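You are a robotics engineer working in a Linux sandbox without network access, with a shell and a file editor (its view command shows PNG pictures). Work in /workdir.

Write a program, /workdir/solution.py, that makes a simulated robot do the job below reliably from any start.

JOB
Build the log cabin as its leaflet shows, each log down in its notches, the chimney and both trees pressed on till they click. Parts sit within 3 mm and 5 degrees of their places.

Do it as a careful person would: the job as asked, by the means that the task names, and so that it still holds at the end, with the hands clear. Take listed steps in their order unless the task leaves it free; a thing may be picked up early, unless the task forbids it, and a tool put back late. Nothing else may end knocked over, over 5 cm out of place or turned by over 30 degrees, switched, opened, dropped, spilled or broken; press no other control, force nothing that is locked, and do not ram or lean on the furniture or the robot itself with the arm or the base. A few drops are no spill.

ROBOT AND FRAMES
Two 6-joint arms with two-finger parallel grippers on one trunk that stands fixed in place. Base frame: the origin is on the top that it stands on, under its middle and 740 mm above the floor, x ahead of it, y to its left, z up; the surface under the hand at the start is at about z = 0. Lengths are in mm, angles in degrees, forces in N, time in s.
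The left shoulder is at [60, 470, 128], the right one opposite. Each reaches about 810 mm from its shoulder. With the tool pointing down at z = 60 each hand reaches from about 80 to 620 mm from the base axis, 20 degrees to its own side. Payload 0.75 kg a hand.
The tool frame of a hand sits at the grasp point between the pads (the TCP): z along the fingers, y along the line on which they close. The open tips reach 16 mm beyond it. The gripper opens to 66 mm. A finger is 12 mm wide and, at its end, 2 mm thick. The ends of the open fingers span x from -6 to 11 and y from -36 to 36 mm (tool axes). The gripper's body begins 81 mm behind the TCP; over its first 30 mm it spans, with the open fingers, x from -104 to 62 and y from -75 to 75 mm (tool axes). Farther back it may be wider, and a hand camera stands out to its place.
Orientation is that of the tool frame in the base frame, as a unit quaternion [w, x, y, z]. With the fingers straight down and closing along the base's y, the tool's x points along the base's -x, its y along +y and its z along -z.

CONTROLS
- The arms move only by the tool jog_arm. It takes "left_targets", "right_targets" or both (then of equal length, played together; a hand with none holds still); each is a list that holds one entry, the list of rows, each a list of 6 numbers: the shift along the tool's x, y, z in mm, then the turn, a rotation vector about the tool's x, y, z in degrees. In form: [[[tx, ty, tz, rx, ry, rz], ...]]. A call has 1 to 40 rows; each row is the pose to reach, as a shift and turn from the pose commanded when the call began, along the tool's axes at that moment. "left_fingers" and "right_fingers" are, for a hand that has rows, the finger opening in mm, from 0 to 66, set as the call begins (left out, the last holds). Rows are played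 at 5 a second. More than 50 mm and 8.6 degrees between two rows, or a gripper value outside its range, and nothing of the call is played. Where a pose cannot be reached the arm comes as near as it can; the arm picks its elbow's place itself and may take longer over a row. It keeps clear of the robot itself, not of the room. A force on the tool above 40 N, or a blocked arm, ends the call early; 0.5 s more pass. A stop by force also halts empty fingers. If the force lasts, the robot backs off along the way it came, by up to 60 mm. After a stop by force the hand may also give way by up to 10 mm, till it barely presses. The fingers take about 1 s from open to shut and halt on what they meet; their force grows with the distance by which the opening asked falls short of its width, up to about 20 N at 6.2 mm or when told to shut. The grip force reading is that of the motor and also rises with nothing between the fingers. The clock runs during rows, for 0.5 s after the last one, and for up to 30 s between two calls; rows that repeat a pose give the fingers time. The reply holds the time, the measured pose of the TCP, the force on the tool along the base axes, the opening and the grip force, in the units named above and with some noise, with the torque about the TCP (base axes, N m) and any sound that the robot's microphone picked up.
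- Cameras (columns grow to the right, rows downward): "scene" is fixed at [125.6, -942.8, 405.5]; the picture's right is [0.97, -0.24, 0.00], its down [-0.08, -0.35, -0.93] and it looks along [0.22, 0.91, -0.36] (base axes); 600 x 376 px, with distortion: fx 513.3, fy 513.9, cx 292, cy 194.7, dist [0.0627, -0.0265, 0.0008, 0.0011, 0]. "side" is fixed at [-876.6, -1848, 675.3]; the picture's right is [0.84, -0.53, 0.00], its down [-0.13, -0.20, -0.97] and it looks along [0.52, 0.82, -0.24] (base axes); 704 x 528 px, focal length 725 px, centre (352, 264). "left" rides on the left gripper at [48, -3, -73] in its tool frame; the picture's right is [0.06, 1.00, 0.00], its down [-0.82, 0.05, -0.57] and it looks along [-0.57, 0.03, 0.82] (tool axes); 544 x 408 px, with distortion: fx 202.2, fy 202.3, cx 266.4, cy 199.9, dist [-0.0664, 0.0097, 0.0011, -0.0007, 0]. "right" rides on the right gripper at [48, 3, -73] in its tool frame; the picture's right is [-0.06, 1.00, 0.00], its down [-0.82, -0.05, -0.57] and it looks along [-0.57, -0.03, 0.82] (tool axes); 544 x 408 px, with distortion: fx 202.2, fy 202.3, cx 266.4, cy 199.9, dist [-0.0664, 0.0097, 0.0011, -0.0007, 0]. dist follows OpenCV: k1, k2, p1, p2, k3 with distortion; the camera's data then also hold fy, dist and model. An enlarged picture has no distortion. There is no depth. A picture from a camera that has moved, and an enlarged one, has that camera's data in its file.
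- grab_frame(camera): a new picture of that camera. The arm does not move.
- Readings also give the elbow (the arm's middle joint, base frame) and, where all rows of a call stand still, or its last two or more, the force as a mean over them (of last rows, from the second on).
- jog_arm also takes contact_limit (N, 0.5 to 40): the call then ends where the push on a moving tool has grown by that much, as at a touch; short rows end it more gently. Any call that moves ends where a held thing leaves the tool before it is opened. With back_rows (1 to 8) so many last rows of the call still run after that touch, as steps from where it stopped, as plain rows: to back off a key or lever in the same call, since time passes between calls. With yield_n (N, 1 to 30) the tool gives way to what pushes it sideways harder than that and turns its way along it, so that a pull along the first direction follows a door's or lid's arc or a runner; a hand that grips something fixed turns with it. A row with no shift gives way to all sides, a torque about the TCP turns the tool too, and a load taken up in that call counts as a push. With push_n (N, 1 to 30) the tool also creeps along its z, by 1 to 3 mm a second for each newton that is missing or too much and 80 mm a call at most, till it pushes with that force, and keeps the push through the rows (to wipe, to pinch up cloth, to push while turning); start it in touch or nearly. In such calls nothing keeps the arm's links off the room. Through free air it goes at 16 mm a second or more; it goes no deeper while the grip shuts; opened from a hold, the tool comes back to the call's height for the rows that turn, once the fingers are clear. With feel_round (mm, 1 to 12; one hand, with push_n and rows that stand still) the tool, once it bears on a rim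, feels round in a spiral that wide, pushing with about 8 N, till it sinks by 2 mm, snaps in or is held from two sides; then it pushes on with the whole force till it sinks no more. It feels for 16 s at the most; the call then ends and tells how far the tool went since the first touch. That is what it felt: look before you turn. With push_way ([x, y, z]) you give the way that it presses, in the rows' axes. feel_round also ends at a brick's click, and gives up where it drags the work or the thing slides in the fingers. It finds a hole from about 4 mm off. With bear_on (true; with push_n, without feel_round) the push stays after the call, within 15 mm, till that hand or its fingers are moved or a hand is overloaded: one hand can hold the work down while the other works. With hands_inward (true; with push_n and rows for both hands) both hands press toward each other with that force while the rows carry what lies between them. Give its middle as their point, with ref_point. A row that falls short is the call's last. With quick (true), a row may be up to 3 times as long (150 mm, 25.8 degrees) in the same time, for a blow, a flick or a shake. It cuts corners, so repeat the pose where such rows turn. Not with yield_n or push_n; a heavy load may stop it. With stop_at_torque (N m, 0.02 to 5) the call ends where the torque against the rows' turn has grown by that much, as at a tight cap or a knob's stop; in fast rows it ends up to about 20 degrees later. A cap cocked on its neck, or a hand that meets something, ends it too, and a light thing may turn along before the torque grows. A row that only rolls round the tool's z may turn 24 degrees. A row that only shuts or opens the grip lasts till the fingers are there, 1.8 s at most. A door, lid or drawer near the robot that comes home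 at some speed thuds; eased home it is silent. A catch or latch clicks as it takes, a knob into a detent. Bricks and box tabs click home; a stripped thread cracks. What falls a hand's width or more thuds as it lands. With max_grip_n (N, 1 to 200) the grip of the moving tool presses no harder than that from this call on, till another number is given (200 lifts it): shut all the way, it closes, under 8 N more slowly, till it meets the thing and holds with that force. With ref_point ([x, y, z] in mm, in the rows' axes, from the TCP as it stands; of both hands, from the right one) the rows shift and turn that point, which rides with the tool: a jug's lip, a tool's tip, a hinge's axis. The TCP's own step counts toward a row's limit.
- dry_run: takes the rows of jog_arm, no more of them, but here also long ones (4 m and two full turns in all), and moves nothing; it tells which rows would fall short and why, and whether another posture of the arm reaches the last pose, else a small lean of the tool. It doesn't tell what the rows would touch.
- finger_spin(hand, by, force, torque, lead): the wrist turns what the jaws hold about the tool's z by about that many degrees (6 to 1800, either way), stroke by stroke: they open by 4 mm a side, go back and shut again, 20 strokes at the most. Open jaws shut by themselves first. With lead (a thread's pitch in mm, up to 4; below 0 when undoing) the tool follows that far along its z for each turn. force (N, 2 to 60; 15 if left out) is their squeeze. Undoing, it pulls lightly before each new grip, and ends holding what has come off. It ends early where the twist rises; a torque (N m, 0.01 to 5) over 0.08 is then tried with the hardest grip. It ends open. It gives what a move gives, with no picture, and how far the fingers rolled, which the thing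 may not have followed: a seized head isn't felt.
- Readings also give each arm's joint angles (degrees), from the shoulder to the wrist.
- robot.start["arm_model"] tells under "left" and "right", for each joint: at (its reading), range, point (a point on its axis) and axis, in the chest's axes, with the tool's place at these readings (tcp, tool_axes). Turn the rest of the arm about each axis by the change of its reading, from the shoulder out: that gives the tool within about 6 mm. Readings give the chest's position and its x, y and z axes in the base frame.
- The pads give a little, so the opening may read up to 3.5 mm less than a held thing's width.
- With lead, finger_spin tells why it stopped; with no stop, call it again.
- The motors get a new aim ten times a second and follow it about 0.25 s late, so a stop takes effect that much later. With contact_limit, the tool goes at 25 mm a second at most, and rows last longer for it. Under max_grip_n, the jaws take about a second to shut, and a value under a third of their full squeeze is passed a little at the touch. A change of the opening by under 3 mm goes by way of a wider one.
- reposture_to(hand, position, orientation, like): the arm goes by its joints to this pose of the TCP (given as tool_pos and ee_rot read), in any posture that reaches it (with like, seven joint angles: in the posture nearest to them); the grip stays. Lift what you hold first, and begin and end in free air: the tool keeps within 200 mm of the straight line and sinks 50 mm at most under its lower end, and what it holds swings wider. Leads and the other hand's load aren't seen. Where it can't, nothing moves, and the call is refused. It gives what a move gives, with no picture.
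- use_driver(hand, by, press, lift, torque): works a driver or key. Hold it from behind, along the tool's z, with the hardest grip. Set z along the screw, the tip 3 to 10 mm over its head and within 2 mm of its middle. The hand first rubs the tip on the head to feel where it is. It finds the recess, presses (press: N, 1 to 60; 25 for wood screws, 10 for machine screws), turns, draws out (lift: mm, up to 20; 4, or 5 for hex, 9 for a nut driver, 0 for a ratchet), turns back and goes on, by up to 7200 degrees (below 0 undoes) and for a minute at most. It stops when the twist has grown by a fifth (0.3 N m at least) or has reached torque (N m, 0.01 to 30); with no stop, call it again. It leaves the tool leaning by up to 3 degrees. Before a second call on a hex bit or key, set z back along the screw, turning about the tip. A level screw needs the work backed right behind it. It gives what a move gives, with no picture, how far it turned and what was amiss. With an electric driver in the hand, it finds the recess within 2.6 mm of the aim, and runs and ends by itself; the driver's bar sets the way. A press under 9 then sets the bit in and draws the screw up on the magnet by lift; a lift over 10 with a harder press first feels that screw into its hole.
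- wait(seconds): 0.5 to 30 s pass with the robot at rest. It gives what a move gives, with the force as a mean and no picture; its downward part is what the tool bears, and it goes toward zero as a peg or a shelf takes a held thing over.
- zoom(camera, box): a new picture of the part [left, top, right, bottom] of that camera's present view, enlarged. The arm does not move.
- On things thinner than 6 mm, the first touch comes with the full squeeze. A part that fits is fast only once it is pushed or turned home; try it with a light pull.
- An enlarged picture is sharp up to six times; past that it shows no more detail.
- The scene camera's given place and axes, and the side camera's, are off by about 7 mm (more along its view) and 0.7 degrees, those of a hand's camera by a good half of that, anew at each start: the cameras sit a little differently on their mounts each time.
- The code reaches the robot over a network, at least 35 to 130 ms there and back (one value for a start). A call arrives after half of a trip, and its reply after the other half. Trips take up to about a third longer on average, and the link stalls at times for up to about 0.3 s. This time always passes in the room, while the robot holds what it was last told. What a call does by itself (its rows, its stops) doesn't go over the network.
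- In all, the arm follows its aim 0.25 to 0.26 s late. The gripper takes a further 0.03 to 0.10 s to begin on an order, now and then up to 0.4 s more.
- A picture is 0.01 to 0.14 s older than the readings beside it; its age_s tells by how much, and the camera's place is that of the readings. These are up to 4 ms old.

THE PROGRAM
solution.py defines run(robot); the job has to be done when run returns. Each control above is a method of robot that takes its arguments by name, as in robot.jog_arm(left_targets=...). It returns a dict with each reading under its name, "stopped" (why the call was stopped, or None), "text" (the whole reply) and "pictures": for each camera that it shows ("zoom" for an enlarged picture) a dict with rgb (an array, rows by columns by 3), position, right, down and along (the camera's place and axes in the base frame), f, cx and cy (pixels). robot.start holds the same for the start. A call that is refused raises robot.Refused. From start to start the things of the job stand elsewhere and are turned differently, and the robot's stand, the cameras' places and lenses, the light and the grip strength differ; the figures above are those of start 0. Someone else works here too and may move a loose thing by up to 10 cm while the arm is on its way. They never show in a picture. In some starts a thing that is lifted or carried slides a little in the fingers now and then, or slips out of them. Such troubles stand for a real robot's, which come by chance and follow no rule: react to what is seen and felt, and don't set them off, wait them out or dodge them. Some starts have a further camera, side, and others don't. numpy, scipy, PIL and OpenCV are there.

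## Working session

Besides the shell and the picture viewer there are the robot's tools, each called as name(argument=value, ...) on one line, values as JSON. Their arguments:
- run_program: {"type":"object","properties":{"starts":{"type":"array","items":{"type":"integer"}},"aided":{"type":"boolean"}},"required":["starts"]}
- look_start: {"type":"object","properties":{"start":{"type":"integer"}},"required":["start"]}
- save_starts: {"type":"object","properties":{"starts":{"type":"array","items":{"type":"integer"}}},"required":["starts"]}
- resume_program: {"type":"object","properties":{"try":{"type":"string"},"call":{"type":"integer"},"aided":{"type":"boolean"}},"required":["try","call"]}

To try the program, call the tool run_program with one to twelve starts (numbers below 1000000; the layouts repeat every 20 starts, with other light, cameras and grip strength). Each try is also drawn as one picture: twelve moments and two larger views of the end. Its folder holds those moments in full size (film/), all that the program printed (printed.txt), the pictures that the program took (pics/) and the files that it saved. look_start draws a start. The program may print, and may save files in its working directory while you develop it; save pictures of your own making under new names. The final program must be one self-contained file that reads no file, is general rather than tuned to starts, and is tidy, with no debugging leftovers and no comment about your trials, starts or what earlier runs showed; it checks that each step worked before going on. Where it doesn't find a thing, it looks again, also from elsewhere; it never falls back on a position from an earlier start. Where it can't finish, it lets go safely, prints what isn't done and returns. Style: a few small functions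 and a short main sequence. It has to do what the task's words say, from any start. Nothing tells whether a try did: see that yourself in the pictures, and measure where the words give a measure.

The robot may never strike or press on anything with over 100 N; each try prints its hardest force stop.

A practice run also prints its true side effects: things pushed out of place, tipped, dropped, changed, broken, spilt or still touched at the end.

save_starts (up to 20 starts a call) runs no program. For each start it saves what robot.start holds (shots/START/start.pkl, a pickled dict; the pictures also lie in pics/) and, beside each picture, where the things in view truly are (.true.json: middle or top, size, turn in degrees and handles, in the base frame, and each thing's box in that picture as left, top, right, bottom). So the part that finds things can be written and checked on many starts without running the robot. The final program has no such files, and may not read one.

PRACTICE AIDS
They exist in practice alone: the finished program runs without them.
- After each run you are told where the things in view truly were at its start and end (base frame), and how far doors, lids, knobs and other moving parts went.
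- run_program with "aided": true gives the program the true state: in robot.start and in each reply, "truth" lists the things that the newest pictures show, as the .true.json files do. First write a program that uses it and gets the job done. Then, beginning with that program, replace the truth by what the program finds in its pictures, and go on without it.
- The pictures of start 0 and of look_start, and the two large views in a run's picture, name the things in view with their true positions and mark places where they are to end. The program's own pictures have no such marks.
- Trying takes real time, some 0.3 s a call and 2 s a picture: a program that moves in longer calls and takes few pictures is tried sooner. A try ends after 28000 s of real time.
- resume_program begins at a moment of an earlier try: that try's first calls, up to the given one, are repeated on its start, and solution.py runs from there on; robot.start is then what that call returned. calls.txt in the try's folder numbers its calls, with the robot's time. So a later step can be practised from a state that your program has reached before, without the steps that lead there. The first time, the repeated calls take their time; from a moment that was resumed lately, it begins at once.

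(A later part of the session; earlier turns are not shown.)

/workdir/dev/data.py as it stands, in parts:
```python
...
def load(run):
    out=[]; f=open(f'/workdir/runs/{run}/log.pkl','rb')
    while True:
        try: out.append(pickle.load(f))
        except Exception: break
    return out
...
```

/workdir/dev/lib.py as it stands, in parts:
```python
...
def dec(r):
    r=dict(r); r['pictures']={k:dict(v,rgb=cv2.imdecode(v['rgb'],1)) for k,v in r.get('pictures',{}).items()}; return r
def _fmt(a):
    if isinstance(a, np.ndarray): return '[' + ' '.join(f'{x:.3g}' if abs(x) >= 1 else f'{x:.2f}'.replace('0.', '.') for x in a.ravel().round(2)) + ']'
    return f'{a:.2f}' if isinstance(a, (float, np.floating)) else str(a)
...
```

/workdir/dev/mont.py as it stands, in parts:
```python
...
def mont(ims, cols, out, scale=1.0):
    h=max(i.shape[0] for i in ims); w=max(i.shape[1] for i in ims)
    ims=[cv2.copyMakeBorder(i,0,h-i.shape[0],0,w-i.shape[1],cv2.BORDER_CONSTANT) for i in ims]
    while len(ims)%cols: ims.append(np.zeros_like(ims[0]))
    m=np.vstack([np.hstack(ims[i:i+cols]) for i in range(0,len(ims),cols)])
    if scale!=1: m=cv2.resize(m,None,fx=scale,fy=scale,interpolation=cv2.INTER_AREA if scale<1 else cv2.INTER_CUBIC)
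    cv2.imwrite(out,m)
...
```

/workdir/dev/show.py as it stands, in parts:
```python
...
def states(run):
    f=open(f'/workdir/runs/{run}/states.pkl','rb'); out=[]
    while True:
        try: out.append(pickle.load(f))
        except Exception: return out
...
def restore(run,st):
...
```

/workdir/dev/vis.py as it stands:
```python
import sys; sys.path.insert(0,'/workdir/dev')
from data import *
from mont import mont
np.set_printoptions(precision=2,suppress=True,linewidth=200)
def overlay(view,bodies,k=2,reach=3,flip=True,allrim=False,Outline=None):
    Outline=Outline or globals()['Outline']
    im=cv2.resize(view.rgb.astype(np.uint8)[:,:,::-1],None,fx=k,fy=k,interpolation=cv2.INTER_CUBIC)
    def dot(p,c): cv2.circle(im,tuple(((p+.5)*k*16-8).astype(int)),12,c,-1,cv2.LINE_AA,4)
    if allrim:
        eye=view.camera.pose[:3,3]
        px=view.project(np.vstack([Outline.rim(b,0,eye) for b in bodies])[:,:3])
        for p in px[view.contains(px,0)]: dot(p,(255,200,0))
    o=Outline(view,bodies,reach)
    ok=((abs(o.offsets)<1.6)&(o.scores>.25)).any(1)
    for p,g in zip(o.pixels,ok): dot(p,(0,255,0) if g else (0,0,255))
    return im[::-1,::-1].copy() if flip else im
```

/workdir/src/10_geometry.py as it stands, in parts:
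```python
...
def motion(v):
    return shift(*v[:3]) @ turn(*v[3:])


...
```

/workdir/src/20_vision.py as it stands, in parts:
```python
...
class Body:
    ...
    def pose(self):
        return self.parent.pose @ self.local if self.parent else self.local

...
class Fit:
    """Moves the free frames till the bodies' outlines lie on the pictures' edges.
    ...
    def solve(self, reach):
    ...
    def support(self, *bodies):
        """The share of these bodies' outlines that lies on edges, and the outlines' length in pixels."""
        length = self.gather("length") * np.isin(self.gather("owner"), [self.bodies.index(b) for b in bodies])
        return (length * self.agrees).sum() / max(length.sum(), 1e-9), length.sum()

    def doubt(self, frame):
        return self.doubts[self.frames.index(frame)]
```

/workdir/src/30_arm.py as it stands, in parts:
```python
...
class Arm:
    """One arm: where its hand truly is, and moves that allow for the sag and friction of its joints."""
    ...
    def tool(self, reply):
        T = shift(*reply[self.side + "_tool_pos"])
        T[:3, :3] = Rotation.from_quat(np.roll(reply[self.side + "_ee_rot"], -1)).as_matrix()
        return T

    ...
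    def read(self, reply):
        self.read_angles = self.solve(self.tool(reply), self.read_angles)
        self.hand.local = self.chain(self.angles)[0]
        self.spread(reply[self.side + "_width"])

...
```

View /tmp/m.png

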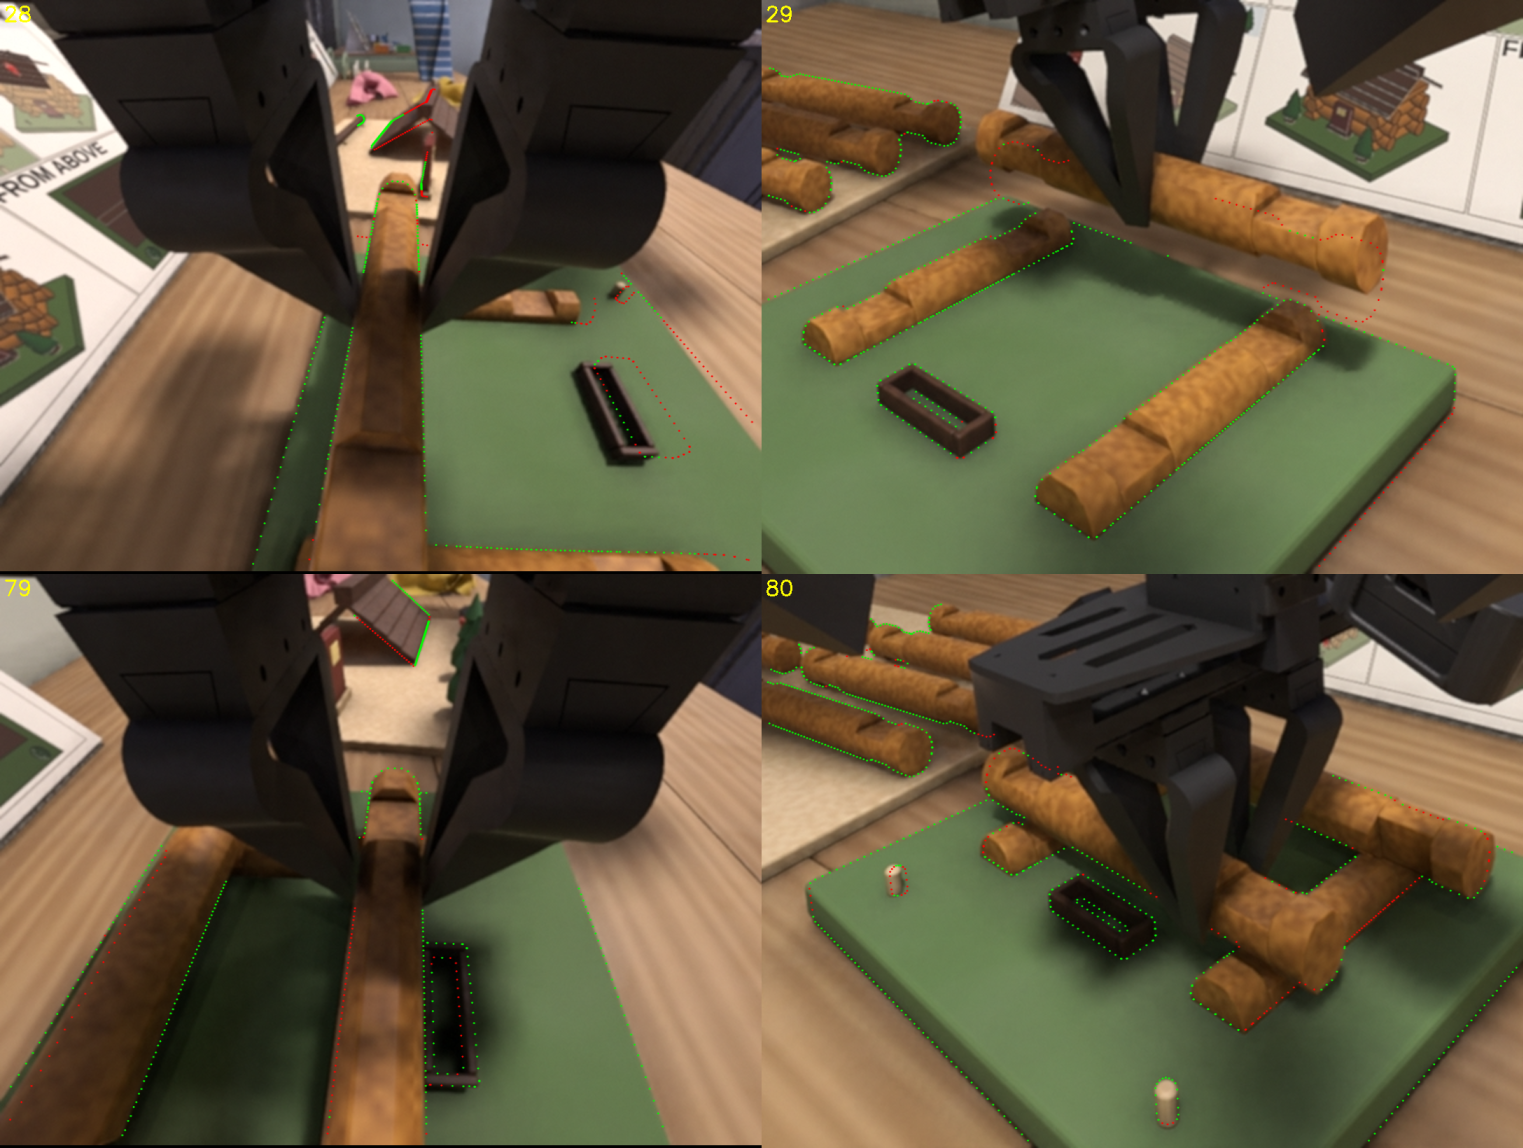

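```bash
cd /workdir && export OMP_NUM_THREADS=1 && cat > /tmp/f1.py <<'E'
exec(open('/workdir/dev/lib.py').read())
run=sys.argv[1]; side=sys.argv[2]; lo,hi=int(sys.argv[3]),int(sys.argv[4])
L=load(run)
class Rb: start=dec(L[0][2])
a=Arm(Rb,side)
C=a.tool(L[0][2]); q=a.read_angles; qc=q
for i,(name,kw,r) in enumerate(L):
    if name=='jog_arm' and side+'_targets' in kw:
        rows=np.array(kw[side+'_targets'][0]); C=C@motion(rows[-1])
        q2=a.solve(a.tool(r),q); qc2=a.solve(C,qc)
        if lo<=i<=hi: print(i,len(rows),'dcmd',_fmt(qc2-qc),'dq',_fmt(q2-q),'cmd-q',_fmt(qc2-q2))
        q,qc=q2,qc2
E
python3 /tmp/f1.py 009_start0 left 15 93
```

```text
15 19 dcmd [19.4 1.77 37.9 8.18 -46 -71.9] dq [20.5 .69 37.7 7.66 -45.6 -70.3] cmd-q [.08 .59 .28 .08 .01 -.33]
17 9 dcmd [3.58 5.59 9.56 1.59 -17.5 .99] dq [3.65 5.53 9.39 1.4 -17 .80] cmd-q [.01 .65 .45 .27 -.48 -.14]
19 6 dcmd [-2.99 2.8 2.52 1.72 -4.4 -4.7] dq [-2.84 2.45 2.59 1.89 -4.61 -4.63] cmd-q [-.14 1 .38 .10 -.27 -.20]
20 3 dcmd [.30 .34 -.78 -.45 .84 .45] dq [-.08 .39 -.40 .07 .62 -.25] cmd-q [.24 .94 .01 -.42 -.05 .50]
21 3 dcmd [.17 -1.58 1.04 -.22 -.96 .47] dq [-.02 -.21 .20 .10 -.33 -.12] cmd-q [.43 -.43 .84 -.75 -.68 1.09]
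22 3 dcmd [.17 1.67 .14 -.27 -.07 .53] dq [.13 -.06 .12 -.27 -.25 .96] cmd-q [.47 1.3 .87 -.75 -.50 .66]
24 1 dcmd [.00 .00 .00 .00 .00 .00] dq [.64 -.10 .19 .17 .09 .52] cmd-q [-.17 1.4 .68 -.92 -.59 .15]
25 6 dcmd [.02 -6.38 -3.38 -1.61 8 2.29] dq [-.27 -4.2 -2.35 -2.16 7.25 1.63] cmd-q [.12 -.78 -.35 -.37 .16 .80]
27 16 dcmd [8.95 55 -79.8 -.84 24.4 2.77] dq [8.99 54.1 -80.3 -1.71 25.1 3.83] cmd-q [.08 .12 .10 .50 -.58 -.26]
30 5 dcmd [2.56 -8.35 12.4 -5.81 -9.44 2.41] dq [2.43 -6.17 12.3 -5.31 -9.92 1.95] cmd-q [.21 -2.06 .24 .00 -.11 .19]
31 3 dcmd [.13 -.09 -1.14 -.13 1.09 .12] dq [.14 -.10 -.73 -.16 1.08 .16] cmd-q [.20 -2.05 -.16 .03 -.10 .16]
32 3 dcmd [-.07 .57 .99 .10 -1.19 -.34] dq [.04 .01 .19 -.01 -.65 -.22] cmd-q [.09 -1.48 .64 .14 -.63 .03]
35 4 dcmd [1.93 2.79 -.72 -3.8 -1.29 4.76] dq [1.92 1.18 -.13 -3.89 -1.21 4.9] cmd-q [.10 .13 .05 .23 -.72 -.11]
36 3 dcmd [-.35 -2.28 .79 .54 -.04 -.69] dq [-.20 -.04 .10 .40 -.10 -.86] cmd-q [-.06 -2.1 .74 .37 -.66 .06]
37 3 dcmd [.30 -.04 .12 -.50 .68 .70] dq [.15 -.19 .51 -.32 .07 .70] cmd-q [.10 -1.95 .35 .18 -.05 .06]
40 3 dcmd [-.81 -.30 1.48 1.82 -2.57 -1.45] dq [-.55 -.16 1.3 1.77 -2.16 -1.24] cmd-q [-.16 -2.1 .53 .24 -.46 -.15]
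41 3 dcmd [-.03 -.08 .10 -.60 .85 .34] dq [-.09 -.09 .19 -.26 .85 .11] cmd-q [-.10 -2.08 .44 -.10 -.47 .08]
42 3 dcmd [.30 .56 -.79 .09 -1.2 -.34] dq [.13 .05 -.53 -.14 -.55 -.15] cmd-q [.08 -1.57 .18 .13 -1.12 -.12]
45 3 dcmd [-.31 1.93 .76 .01 .73 .28] dq [-.08 .11 .64 -.05 -.05 .20] cmd-q [-.16 .25 .31 .20 -.34 -.04]
46 3 dcmd [.07 .04 -1.2 .18 .07 -.43] dq [-.13 .05 -.65 .19 .01 -.80] cmd-q [.04 .24 -.24 .19 -.28 .33]
47 3 dcmd [.23 -.56 .83 -.44 .07 .90] dq [.04 -.03 .12 -.36 .05 .79] cmd-q [.23 -.29 .46 .11 -.26 .44]
50 4 dcmd [.12 1.13 1.01 .42 -2.41 -.39] dq [.29 .45 .93 .02 -2.2 .39] cmd-q [.06 .40 .55 .51 -.47 -.33]
53 1 dcmd [.00 .00 .00 .00 .00 .00] dq [-.03 .14 .06 .47 -.03 -.26] cmd-q [.09 .26 .49 .04 -.45 -.07]
54 7 dcmd [.02 -4.66 -5.21 -.72 7.42 1.26] dq [.01 -2.47 -4.37 -.71 6.82 .80] cmd-q [.09 -1.93 -.35 .04 .15 .39]
57 11 dcmd [-11.6 -36.3 51 -.33 -1 -2.92] dq [-11.1 -37.2 50.1 -.52 -.76 -2.09] cmd-q [-.34 -1.03 .60 .22 -.10 -.43]
59 8 dcmd [.90 9.02 3.33 2.02 -10.8 .72] dq [.42 7.36 3.67 2.12 -10.8 .22] cmd-q [.14 .63 .26 .12 -.05 .07]
61 5 dcmd [-.55 2.88 .66 -.46 -3.27 -.86] dq [-.72 2.62 .63 -.06 -3.03 -1.26] cmd-q [.32 .89 .28 -.27 -.29 .46]
62 3 dcmd [.69 .29 -.79 -.05 -.14 .97] dq [.61 .30 -.36 -.53 .17 1.13] cmd-q [.40 .87 -.15 .20 -.61 .31]
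63 3 dcmd [-.35 -.46 .98 .78 -.32 -.66] dq [-.28 -.03 .07 .67 -.16 -.99] cmd-q [.34 .44 .77 .32 -.76 .64]
64 3 dcmd [.38 .00 .21 -.52 -.15 .85] dq [.39 -.22 .25 -.69 -.37 1.11] cmd-q [.32 .66 .72 .49 -.54 .38]
66 1 dcmd [.00 .00 .00 .00 .00 .00] dq [.43 -.28 .42 .60 -.03 .42] cmd-q [-.11 .95 .31 -.11 -.51 -.04]
67 6 dcmd [-.00 -5.16 -2.89 -.13 6.41 .17] dq [-.18 -3.35 -2.05 -.29 5.75 -.06] cmd-q [.08 -.86 -.53 .05 .15 .19]
69 14 dcmd [17.4 39.7 -61.4 .82 22.4 7.35] dq [17.3 38.2 -61.3 .52 23 7.57] cmd-q [.15 .63 -.61 .36 -.46 -.04]
72 4 dcmd [.49 .88 .82 -2.03 -1.53 .78] dq [.50 .93 .13 -1.71 -1.82 .40] cmd-q [.14 .58 .09 .04 -.17 .34]
73 3 dcmd [-.08 -2.33 .63 .09 .90 .30] dq [.03 .08 .29 -.12 .61 .63] cmd-q [.03 -1.83 .43 .25 .12 .00]
74 3 dcmd [-.22 -.14 .35 .30 -.92 -.60] dq [-.04 .06 .71 .13 -.80 -.63] cmd-q [-.16 -2.02 .08 .42 .01 .04]
77 3 dcmd [-.22 2.38 .81 .48 -1.14 -.41] dq [-.27 .43 .14 .65 -.50 -.30] cmd-q [-.11 -.08 .74 .25 -.62 -.08]
78 3 dcmd [.30 -2.63 .52 -.51 -.51 -.03] dq [.09 -.66 1.05 -.42 -1 .07] cmd-q [.10 -2.05 .21 .16 -.13 -.18]
81 3 dcmd [.11 .48 -.13 -.30 -.24 -.20] dq [.07 -.05 .03 -.17 -.18 -.20] cmd-q [.14 -1.52 .05 .04 -.19 -.19]
84 3 dcmd [.26 2.26 -1.64 -.60 2.02 1.68] dq [.25 .49 -1.3 -.75 1.84 1.5] cmd-q [.16 .26 -.30 .19 -.02 -.01]
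85 3 dcmd [-.07 .07 .86 .48 -1.07 -.43] dq [.01 .24 -.22 .14 -.41 -.35] cmd-q [.08 .09 .79 .53 -.68 -.08]
86 3 dcmd [-.01 -2.44 .39 -.09 -.05 .45] dq [.00 -.11 .63 .02 -.41 .17] cmd-q [.07 -2.24 .54 .41 -.32 .20]
89 4 dcmd [.24 2.53 1.25 -.71 -1.76 .55] dq [.20 .01 1.26 -.38 -1.65 .04] cmd-q [.11 .28 .54 .08 -.43 .71]
92 1 dcmd [.00 .00 .00 .00 .00 .00] dq [-.06 -.04 .27 -.20 -.41 .50] cmd-q [.17 .32 .27 .28 -.02 .21]
93 7 dcmd [-.08 -4.49 -5.56 .42 7.72 -.53] dq [.12 -2.16 -4.77 .46 7.42 -.09] cmd-q [-.03 -2.01 -.52 .24 .28 -.23]
```

```bash
cd /workdir && export OMP_NUM_THREADS=1 && cat > /tmp/f2.py <<'E'
exec(open('/workdir/dev/lib.py').read())
run=sys.argv[1]; side=sys.argv[2]; lo,hi=int(sys.argv[3]),int(sys.argv[4])
L=load(run)
class Rb: start=dec(L[0][2])
a=Arm(Rb,side)
q=a.read_angles
for i,(name,kw,r) in enumerate(L):
    if side+'_tool_pos' in r:
        q=a.solve(a.tool(r),q)
        if lo<=i<=hi: print(i,name,q.round(2),np.delete(r[side+'_joint angles'],2),r[side+'_tool_pos'],r[side+'_force'],r[side+'_width'])
    elif lo<=i<=hi:
        for k,v in r['pictures'].items(): print(i,name,k,np.array(v['position']),[ (t['name'],t['centre']) for t in r['truth'] if t['name']=='long log'][:2])
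print(L[20][2]['text']); print(L[20][1]); print(L[23][2].keys(), L[23][2]['text'])
E
python3 /tmp/f2.py 009_start0 left 17 26;python3 /tmp/f2.py 009_start0 left 59 68 | head -12
```

```text
17 jog_arm [ 45.41 -15.76 145.3    8.99  39.99 -49.04] [ 45.3 -15.8 145.3   9.1  40.  -49.3] [217.3, 281.9, 46.8] [1.4, -0.3, 6.2] 38.1
18 grab_frame left [209.7 343.8 106.9] [('long log', [221.0, 298.0, 21.0]), ('long log', [274.0, 301.0, 21.0])]
19 jog_arm [ 42.57 -13.32 147.88  10.88  35.39 -53.67] [ 42.5 -13.3 147.9  11.   35.4 -53.9] [221.1, 292.4, 28.0] [0.6, -1.1, 15.8] 38.2
20 jog_arm [ 42.5  -12.93 147.48  10.95  36.   -53.92] [ 42.5 -13.  147.5  10.8  36.  -53.8] [221.1, 292.2, 27.8] [-4.5, 4.5, 4.9] 38.0
21 jog_arm [ 42.48 -13.14 147.68  11.05  35.68 -54.04] [ 42.5 -13.2 147.7  10.9  35.7 -53.9] [221.2, 292.2, 28.0] [4.5, -5.6, 7.7] 38.0
22 jog_arm [ 42.6  -13.19 147.8   10.78  35.43 -53.08] [ 42.6 -13.2 147.8  10.7  35.5 -53. ] [221.3, 292.3, 27.8] [1.7, 1.1, 24.9] 38.7
23 grab_frame left [212.9 354.1  88.6] [('long log', [221.0, 298.0, 21.0]), ('long log', [274.0, 301.0, 21.0])]
24 jog_arm [ 43.24 -13.29 147.99  10.95  35.52 -52.56] [ 43.3 -13.3 147.9  10.9  35.6 -52.4] [218.0, 291.2, 27.4] [-4.2, 1.5, 27.8] 20.5
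25 jog_arm [ 42.97 -17.49 145.64   8.79  42.77 -50.93] [ 43.  -17.5 145.6   8.7  42.9 -50.8] [217.8, 294.7, 50.8] [0.5, -1.8, -9.3] 20.5
26 grab_frame left [210.5 355.8 112.6] [('long log', [219.0, 301.0, 44.0]), ('long log', [274.0, 301.0, 21.0])]
time_s: 37.4
left_tool_pos: [221.1, 292.2, 27.8]
left_ee_rot: [0.088, 0.691, 0.715, -0.054]
left_force: [-4.5, 4.5, 4.9]
left_wrist_torque: [-0.23, -0.12, 0.11]
left_width: 38.0
left_finger_force: 0.2
left_joint angles: [42.5, -13.0, 0.0, 147.5, 10.8, 36.0, -53.8]
left_elbow: [53.3, 475.1, 433.5]
right_tool_pos: [155.0, -92.2, 206.8]
right_ee_rot: [0.37, -0.365, 0.843, 0.137]
right_force: [0.6, 5.9, -0.9]
right_wrist_torque: [-0.07, 0.01, -0.07]
right_width: 66.1
right_finger_force: 0.0
right_joint angles: [92.0, -12.8, 0.0, 120.1, -46.5, 48.4, 69.6]
right_elbow: [61.3, -478.0, 430.9]
left joints allow a turn about the tool's z of: [120.0, -230.0]
chest position: [-0.1, 0.2, 127.9]
chest axes: [[1.0, 0.0, 0.0], [0.0, 1.0, 0.0001], [0.0, -0.0001, 1.0]]
{'left_targets': [[[-2.9718165733339106, 1.8057785854650206, -2.43785681058057, -0.18786205659468924, -0.1289030570257509, 0.2752377267997537], [-2.1106706300995484, 0.8146015047371122, -0.9366283160087505, 0.26529999695885675, 0.3846779707899003, 0.2611933818359488], [-2.1106706300995484, 0.8146015047371122, -0.9366283160087505, 0.26529999695885675, 0.3846779707899003, 0.2611933818359488]]]}
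dict_keys(['stopped', 'text', 'taken', 'truth', 'pictures']) taken
59 jog_arm [ 45.32  -0.51 129.02   0.31  48.31 -42.49] [ 45.3  -0.5 129.    0.2  48.3 -42.4] [272.2, 254.3, 42.3] [0.4, -0.5, 5.7] 37.4
60 grab_frame left [265.3 305.5 112.3] [('long log', [384.0, 30.0, 35.0]), ('long log', [274.0, 301.0, 21.0])]
61 jog_arm [ 44.6    2.11 129.66   0.25  45.28 -43.75] [ 44.6   2.  129.7   0.3  45.3 -43.8] [276.4, 255.8, 26.3] [0.4, -1.1, 5.4] 37.4
62 jog_arm [ 45.2    2.42 129.3   -0.28  45.45 -42.62] [ 45.2   2.4 129.4  -0.3  45.3 -42.6] [276.0, 253.5, 26.1] [-5.0, 7.7, 6.9] 37.8
63 jog_arm [ 44.92   2.39 129.37   0.39  45.29 -43.6 ] [ 44.9   2.4 129.4   0.4  45.2 -43.7] [276.0, 253.3, 26.0] [5.6, -1.9, 11.8] 37.4
64 jog_arm [ 45.31   2.18 129.62  -0.31  44.92 -42.5 ] [ 45.3   2.1 129.7  -0.3  44.8 -42.5] [275.7, 253.1, 26.2] [7.6, -2.6, 15.4] 37.1
65 grab_frame left [268.8 304.2  96.1] [('long log', [384.0, 30.0, 35.0]), ('long log', [274.0, 301.0, 21.0])]
66 jog_arm [ 45.73   1.89 130.04   0.3   44.89 -42.08] [ 45.7   1.9 130.1   0.4  44.8 -42.2] [271.4, 252.1, 26.0] [0.6, -2.3, 14.1] 20.4
67 jog_arm [ 45.55  -1.46 127.98   0.    50.64 -42.14] [ 45.5  -1.5 128.    0.1  50.6 -42.2] [272.0, 253.9, 51.4] [0.2, -0.2, -8.8] 20.4
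68 grab_frame left [265.2 304.4 121.6] [('long log', [384.0, 30.0, 35.0]), ('long log', [271.0, 302.0, 46.0])]
time_s: 37.4
left_tool_pos: [221.1, 292.2, 27.8]
```

```bash
cd /workdir && export OMP_NUM_THREADS=1 && python3 dev/show.py 009_start0 18 23 26 65
```

```text
(no output)
```

View /tmp/m.png

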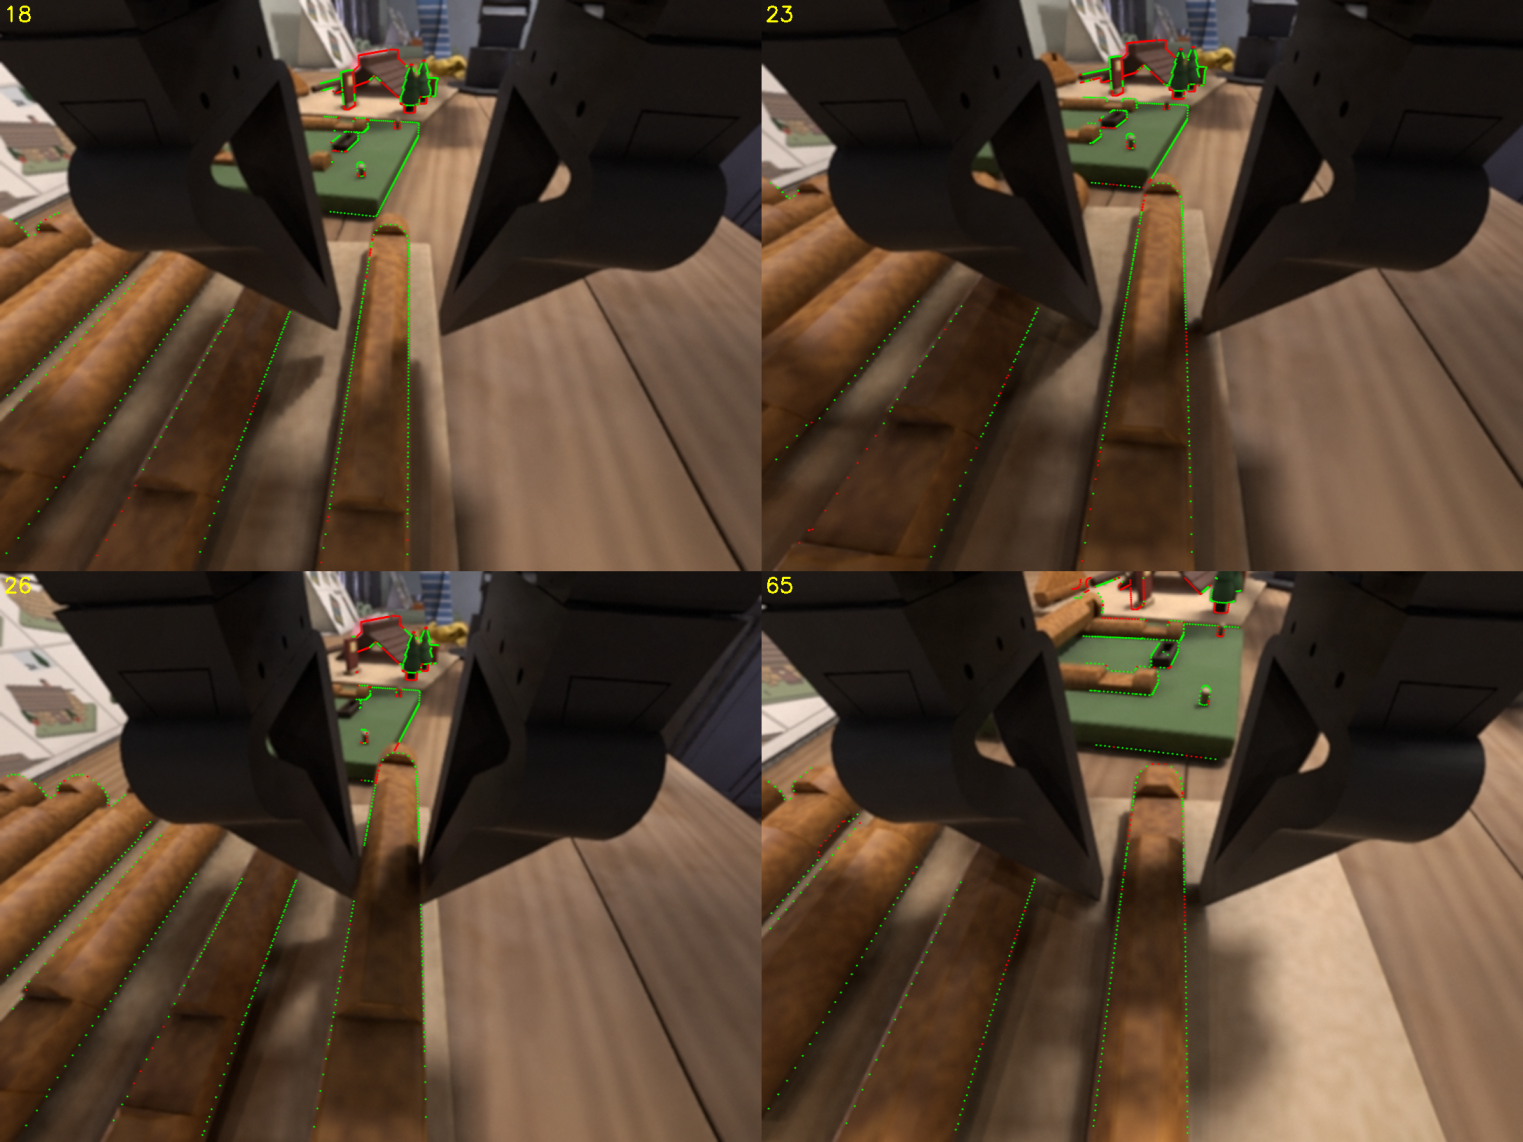

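```bash
cd /workdir && export OMP_NUM_THREADS=1 && cat > /tmp/f3.py <<'E'
exec(open('/workdir/dev/show.py').read())
run='009_start0'; S=states(run); ims=[]
for n in (76,95):
    st=[s for s in S if s['n']<=n][-1]; b,views,part=restore(run,st)
    l,r=b.arms
    for v,a in zip(views,b.arms):
        f=Fit([v],[b.base],{a.hand:(5,5,5,2,2,2)},(12,6,3,3)); print(n,a.side,f.support(b.base),f.doubt(a.hand))
    v=views[1]
    im=overlay(v,[b.base]+l.tips+[part],k=3,allrim=True); ims.append(im[:900,200:1400])
    before=l.hand.pose
    f=Fit([v],[b.base,part]+l.tips,{l.hand:(5,5,5,.01,.01,.01)},(24,12,6,3,3)); print('tips',f.support(*l.tips),l.hand.pose[:3,3]-before[:3,3])
mont(ims,2,'/tmp/m.png',.7)
E
python3 /tmp/f3.py
```

```text
76 left (np.float64(0.8189427247514891), np.float64(887.631780490144)) [0.24 0.23 0.24 0.25 0.13 0.19]
76 right (np.float64(0.762247251108142), np.float64(1902.9162087609434)) [0.91 0.47 0.71 0.12 0.21 0.1 ]
tips (np.float64(0.19266471292827278), np.float64(168.12909273880197)) [-6.13 -3.18  5.8 ]
95 left (np.float64(0.7616625449257786), np.float64(1339.8419525970157)) [0.36 0.38 0.28 0.26 0.19 0.16]
95 right (np.float64(0.574129801211454), np.float64(2397.3205508641586)) [0.78 0.45 0.67 0.12 0.17 0.1 ]
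tips (np.float64(0.5094032704147522), np.float64(263.0029140315045)) [-1.73 -2.24 -1.37]
```

View /tmp/m.png

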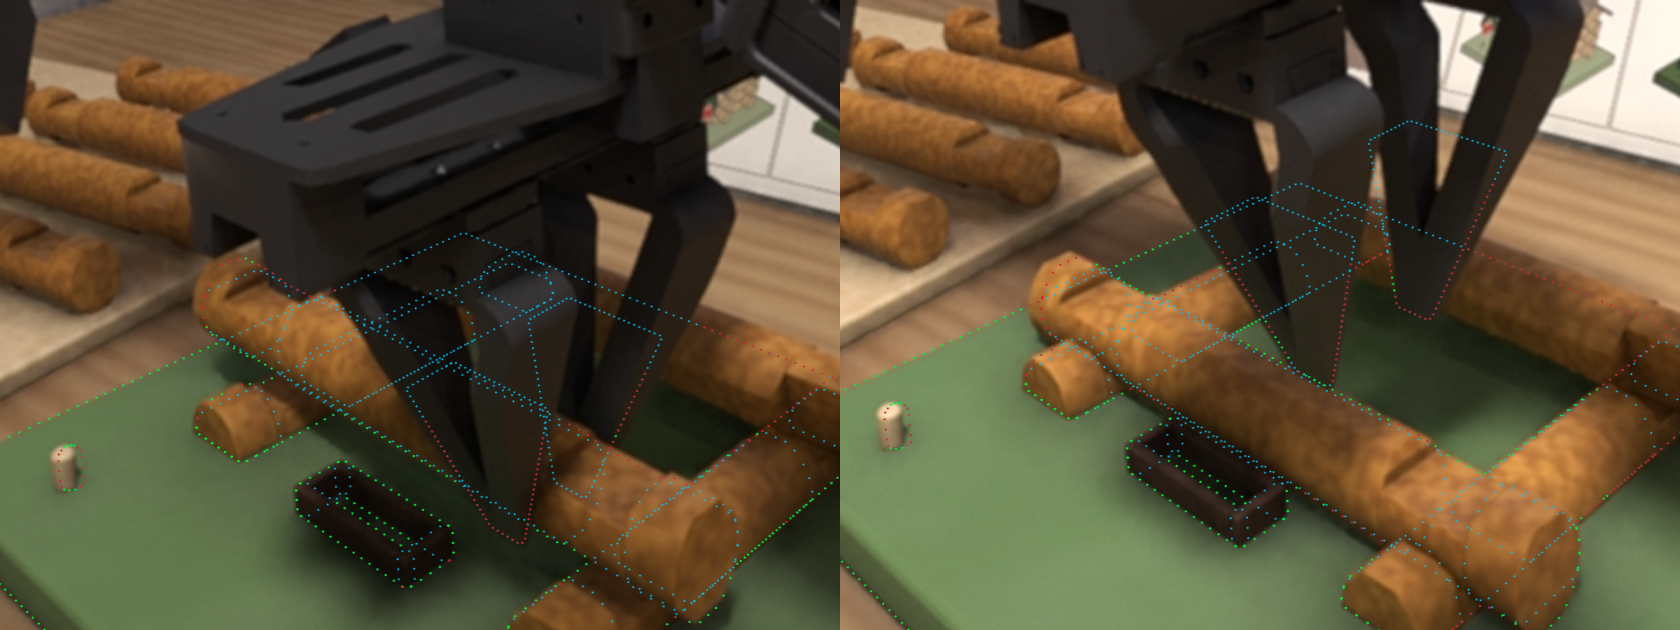

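```bash
cd /workdir && export OMP_NUM_THREADS=1 && cat > /tmp/f4.py <<'E'
exec(open('/workdir/dev/lib.py').read())
L=load('009_start0'); ims=[]
for i,(name,kw,r) in enumerate(L):
    if r.get('truth') and i in (23,26,28,29,34,39,44,49,52,56,65,68,70,71,76,80,88,91,95):
        print(i,[{k:v for k,v in t.items() if k not in('name','box')} for t in r['truth'] if t['name']=='long log' and (t['centre'][1]<200 or t['centre'][2]>23)])
def crop(n,x,y,h=45):
    im=list(dec(L[n][2])['pictures'].values())[0]['rgb'][::-1,::-1,::-1]
    return cv2.resize(np.uint8(np.clip(im[y-h:y+h,x-h:x+h]*1.3,0,255)),None,fx=5,fy=5,interpolation=cv2.INTER_CUBIC)
mont([crop(29,425,180),crop(29,240,350),crop(29,100,100),crop(29,45,130),crop(76,290,190+170),crop(95,290,190+170),crop(52,440,230),crop(56,440,230)],4,'/tmp/m.png')
E
python3 /tmp/f4.py
```

```text
23 []
26 [{'centre': [219.0, 301.0, 44.0], 'size': [170.0, 22.0, 24.0], 'yaw': -87.0, 'tilt': 5, 'foot_top_z': [31.0, 58.0]}]
28 [{'centre': [387.0, 26.0, 68.0], 'size': [170.0, 22.0, 24.0], 'yaw': -96.0, 'tilt': 5, 'foot_top_z': [54.0, 81.0]}]
29 [{'centre': [387.0, 26.0, 68.0], 'size': [170.0, 22.0, 24.0], 'yaw': -96.0, 'tilt': 5, 'foot_top_z': [54.0, 81.0]}]
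34 [{'centre': [371.0, 37.0, 65.0], 'size': [170.0, 22.0, 24.0], 'yaw': -97.0, 'tilt': 11, 'foot_top_z': [51.0, 79.0]}]
39 [{'centre': [367.0, 33.0, 54.0], 'size': [170.0, 22.0, 24.0], 'yaw': -96.0, 'tilt': 13, 'foot_top_z': [37.0, 71.0]}]
44 [{'centre': [368.0, 32.0, 52.0], 'size': [170.0, 22.0, 24.0], 'yaw': -96.0, 'tilt': 13, 'foot_top_z': [37.0, 67.0]}]
49 [{'centre': [370.0, 34.0, 50.0], 'size': [170.0, 22.0, 24.0], 'yaw': -96.0, 'tilt': 13, 'foot_top_z': [35.0, 65.0]}]
52 [{'centre': [369.0, 31.0, 42.0], 'size': [170.0, 22.0, 24.0], 'yaw': -95.0, 'tilt': 14, 'foot_top_z': [28.0, 56.0]}]
56 [{'centre': [384.0, 30.0, 35.0], 'size': [170.0, 22.0, 24.0], 'yaw': -96.0, 'tilt': 81, 'foot_top_z': [22.0, 48.0]}]
65 [{'centre': [384.0, 30.0, 35.0], 'size': [170.0, 22.0, 24.0], 'yaw': -96.0, 'tilt': 81, 'foot_top_z': [22.0, 48.0]}]
68 [{'centre': [384.0, 30.0, 35.0], 'size': [170.0, 22.0, 24.0], 'yaw': -96.0, 'tilt': 81, 'foot_top_z': [22.0, 48.0]}, {'centre': [271.0, 302.0, 46.0], 'size': [170.0, 22.0, 24.0], 'yaw': -86.0, 'tilt': 0, 'foot_top_z': [34.0, 59.0]}]
70 [{'centre': [384.0, 30.0, 35.0], 'size': [170.0, 22.0, 24.0], 'yaw': -96.0, 'tilt': 81, 'foot_top_z': [22.0, 48.0]}, {'centre': [308.0, 48.0, 58.0], 'size': [170.0, 22.0, 24.0], 'yaw': -96.0, 'tilt': 0, 'foot_top_z': [46.0, 70.0]}]
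71 [{'centre': [384.0, 30.0, 35.0], 'size': [170.0, 22.0, 24.0], 'yaw': -96.0, 'tilt': 81, 'foot_top_z': [22.0, 48.0]}, {'centre': [308.0, 48.0, 58.0], 'size': [170.0, 22.0, 24.0], 'yaw': -96.0, 'tilt': 0, 'foot_top_z': [46.0, 70.0]}]
76 [{'centre': [384.0, 30.0, 35.0], 'size': [170.0, 22.0, 24.0], 'yaw': -96.0, 'tilt': 81, 'foot_top_z': [22.0, 48.0]}, {'centre': [310.0, 49.0, 43.0], 'size': [170.0, 22.0, 24.0], 'yaw': -96.0, 'tilt': 2, 'foot_top_z': [30.0, 57.0]}]
80 [{'centre': [384.0, 30.0, 35.0], 'size': [170.0, 22.0, 24.0], 'yaw': -96.0, 'tilt': 81, 'foot_top_z': [22.0, 48.0]}, {'centre': [310.0, 49.0, 39.0], 'size': [170.0, 22.0, 24.0], 'yaw': -96.0, 'tilt': 1, 'foot_top_z': [26.0, 52.0]}]
88 [{'centre': [384.0, 30.0, 35.0], 'size': [170.0, 22.0, 24.0], 'yaw': -96.0, 'tilt': 81, 'foot_top_z': [22.0, 48.0]}, {'centre': [309.0, 49.0, 39.0], 'size': [170.0, 22.0, 24.0], 'yaw': -96.0, 'tilt': 2, 'foot_top_z': [25.0, 53.0]}]
91 [{'centre': [384.0, 30.0, 35.0], 'size': [170.0, 22.0, 24.0], 'yaw': -96.0, 'tilt': 81, 'foot_top_z': [22.0, 48.0]}, {'centre': [309.0, 49.0, 32.0], 'size': [170.0, 22.0, 24.0], 'yaw': -96.0, 'tilt': 0, 'foot_top_z': [20.0, 44.0]}]
95 [{'centre': [384.0, 30.0, 35.0], 'size': [170.0, 22.0, 24.0], 'yaw': -96.0, 'tilt': 81, 'foot_top_z': [22.0, 48.0]}, {'centre': [310.0, 48.0, 30.0], 'size': [170.0, 22.0, 24.0], 'yaw': -96.0, 'tilt': 0, 'foot_top_z': [18.0, 42.0]}]
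```

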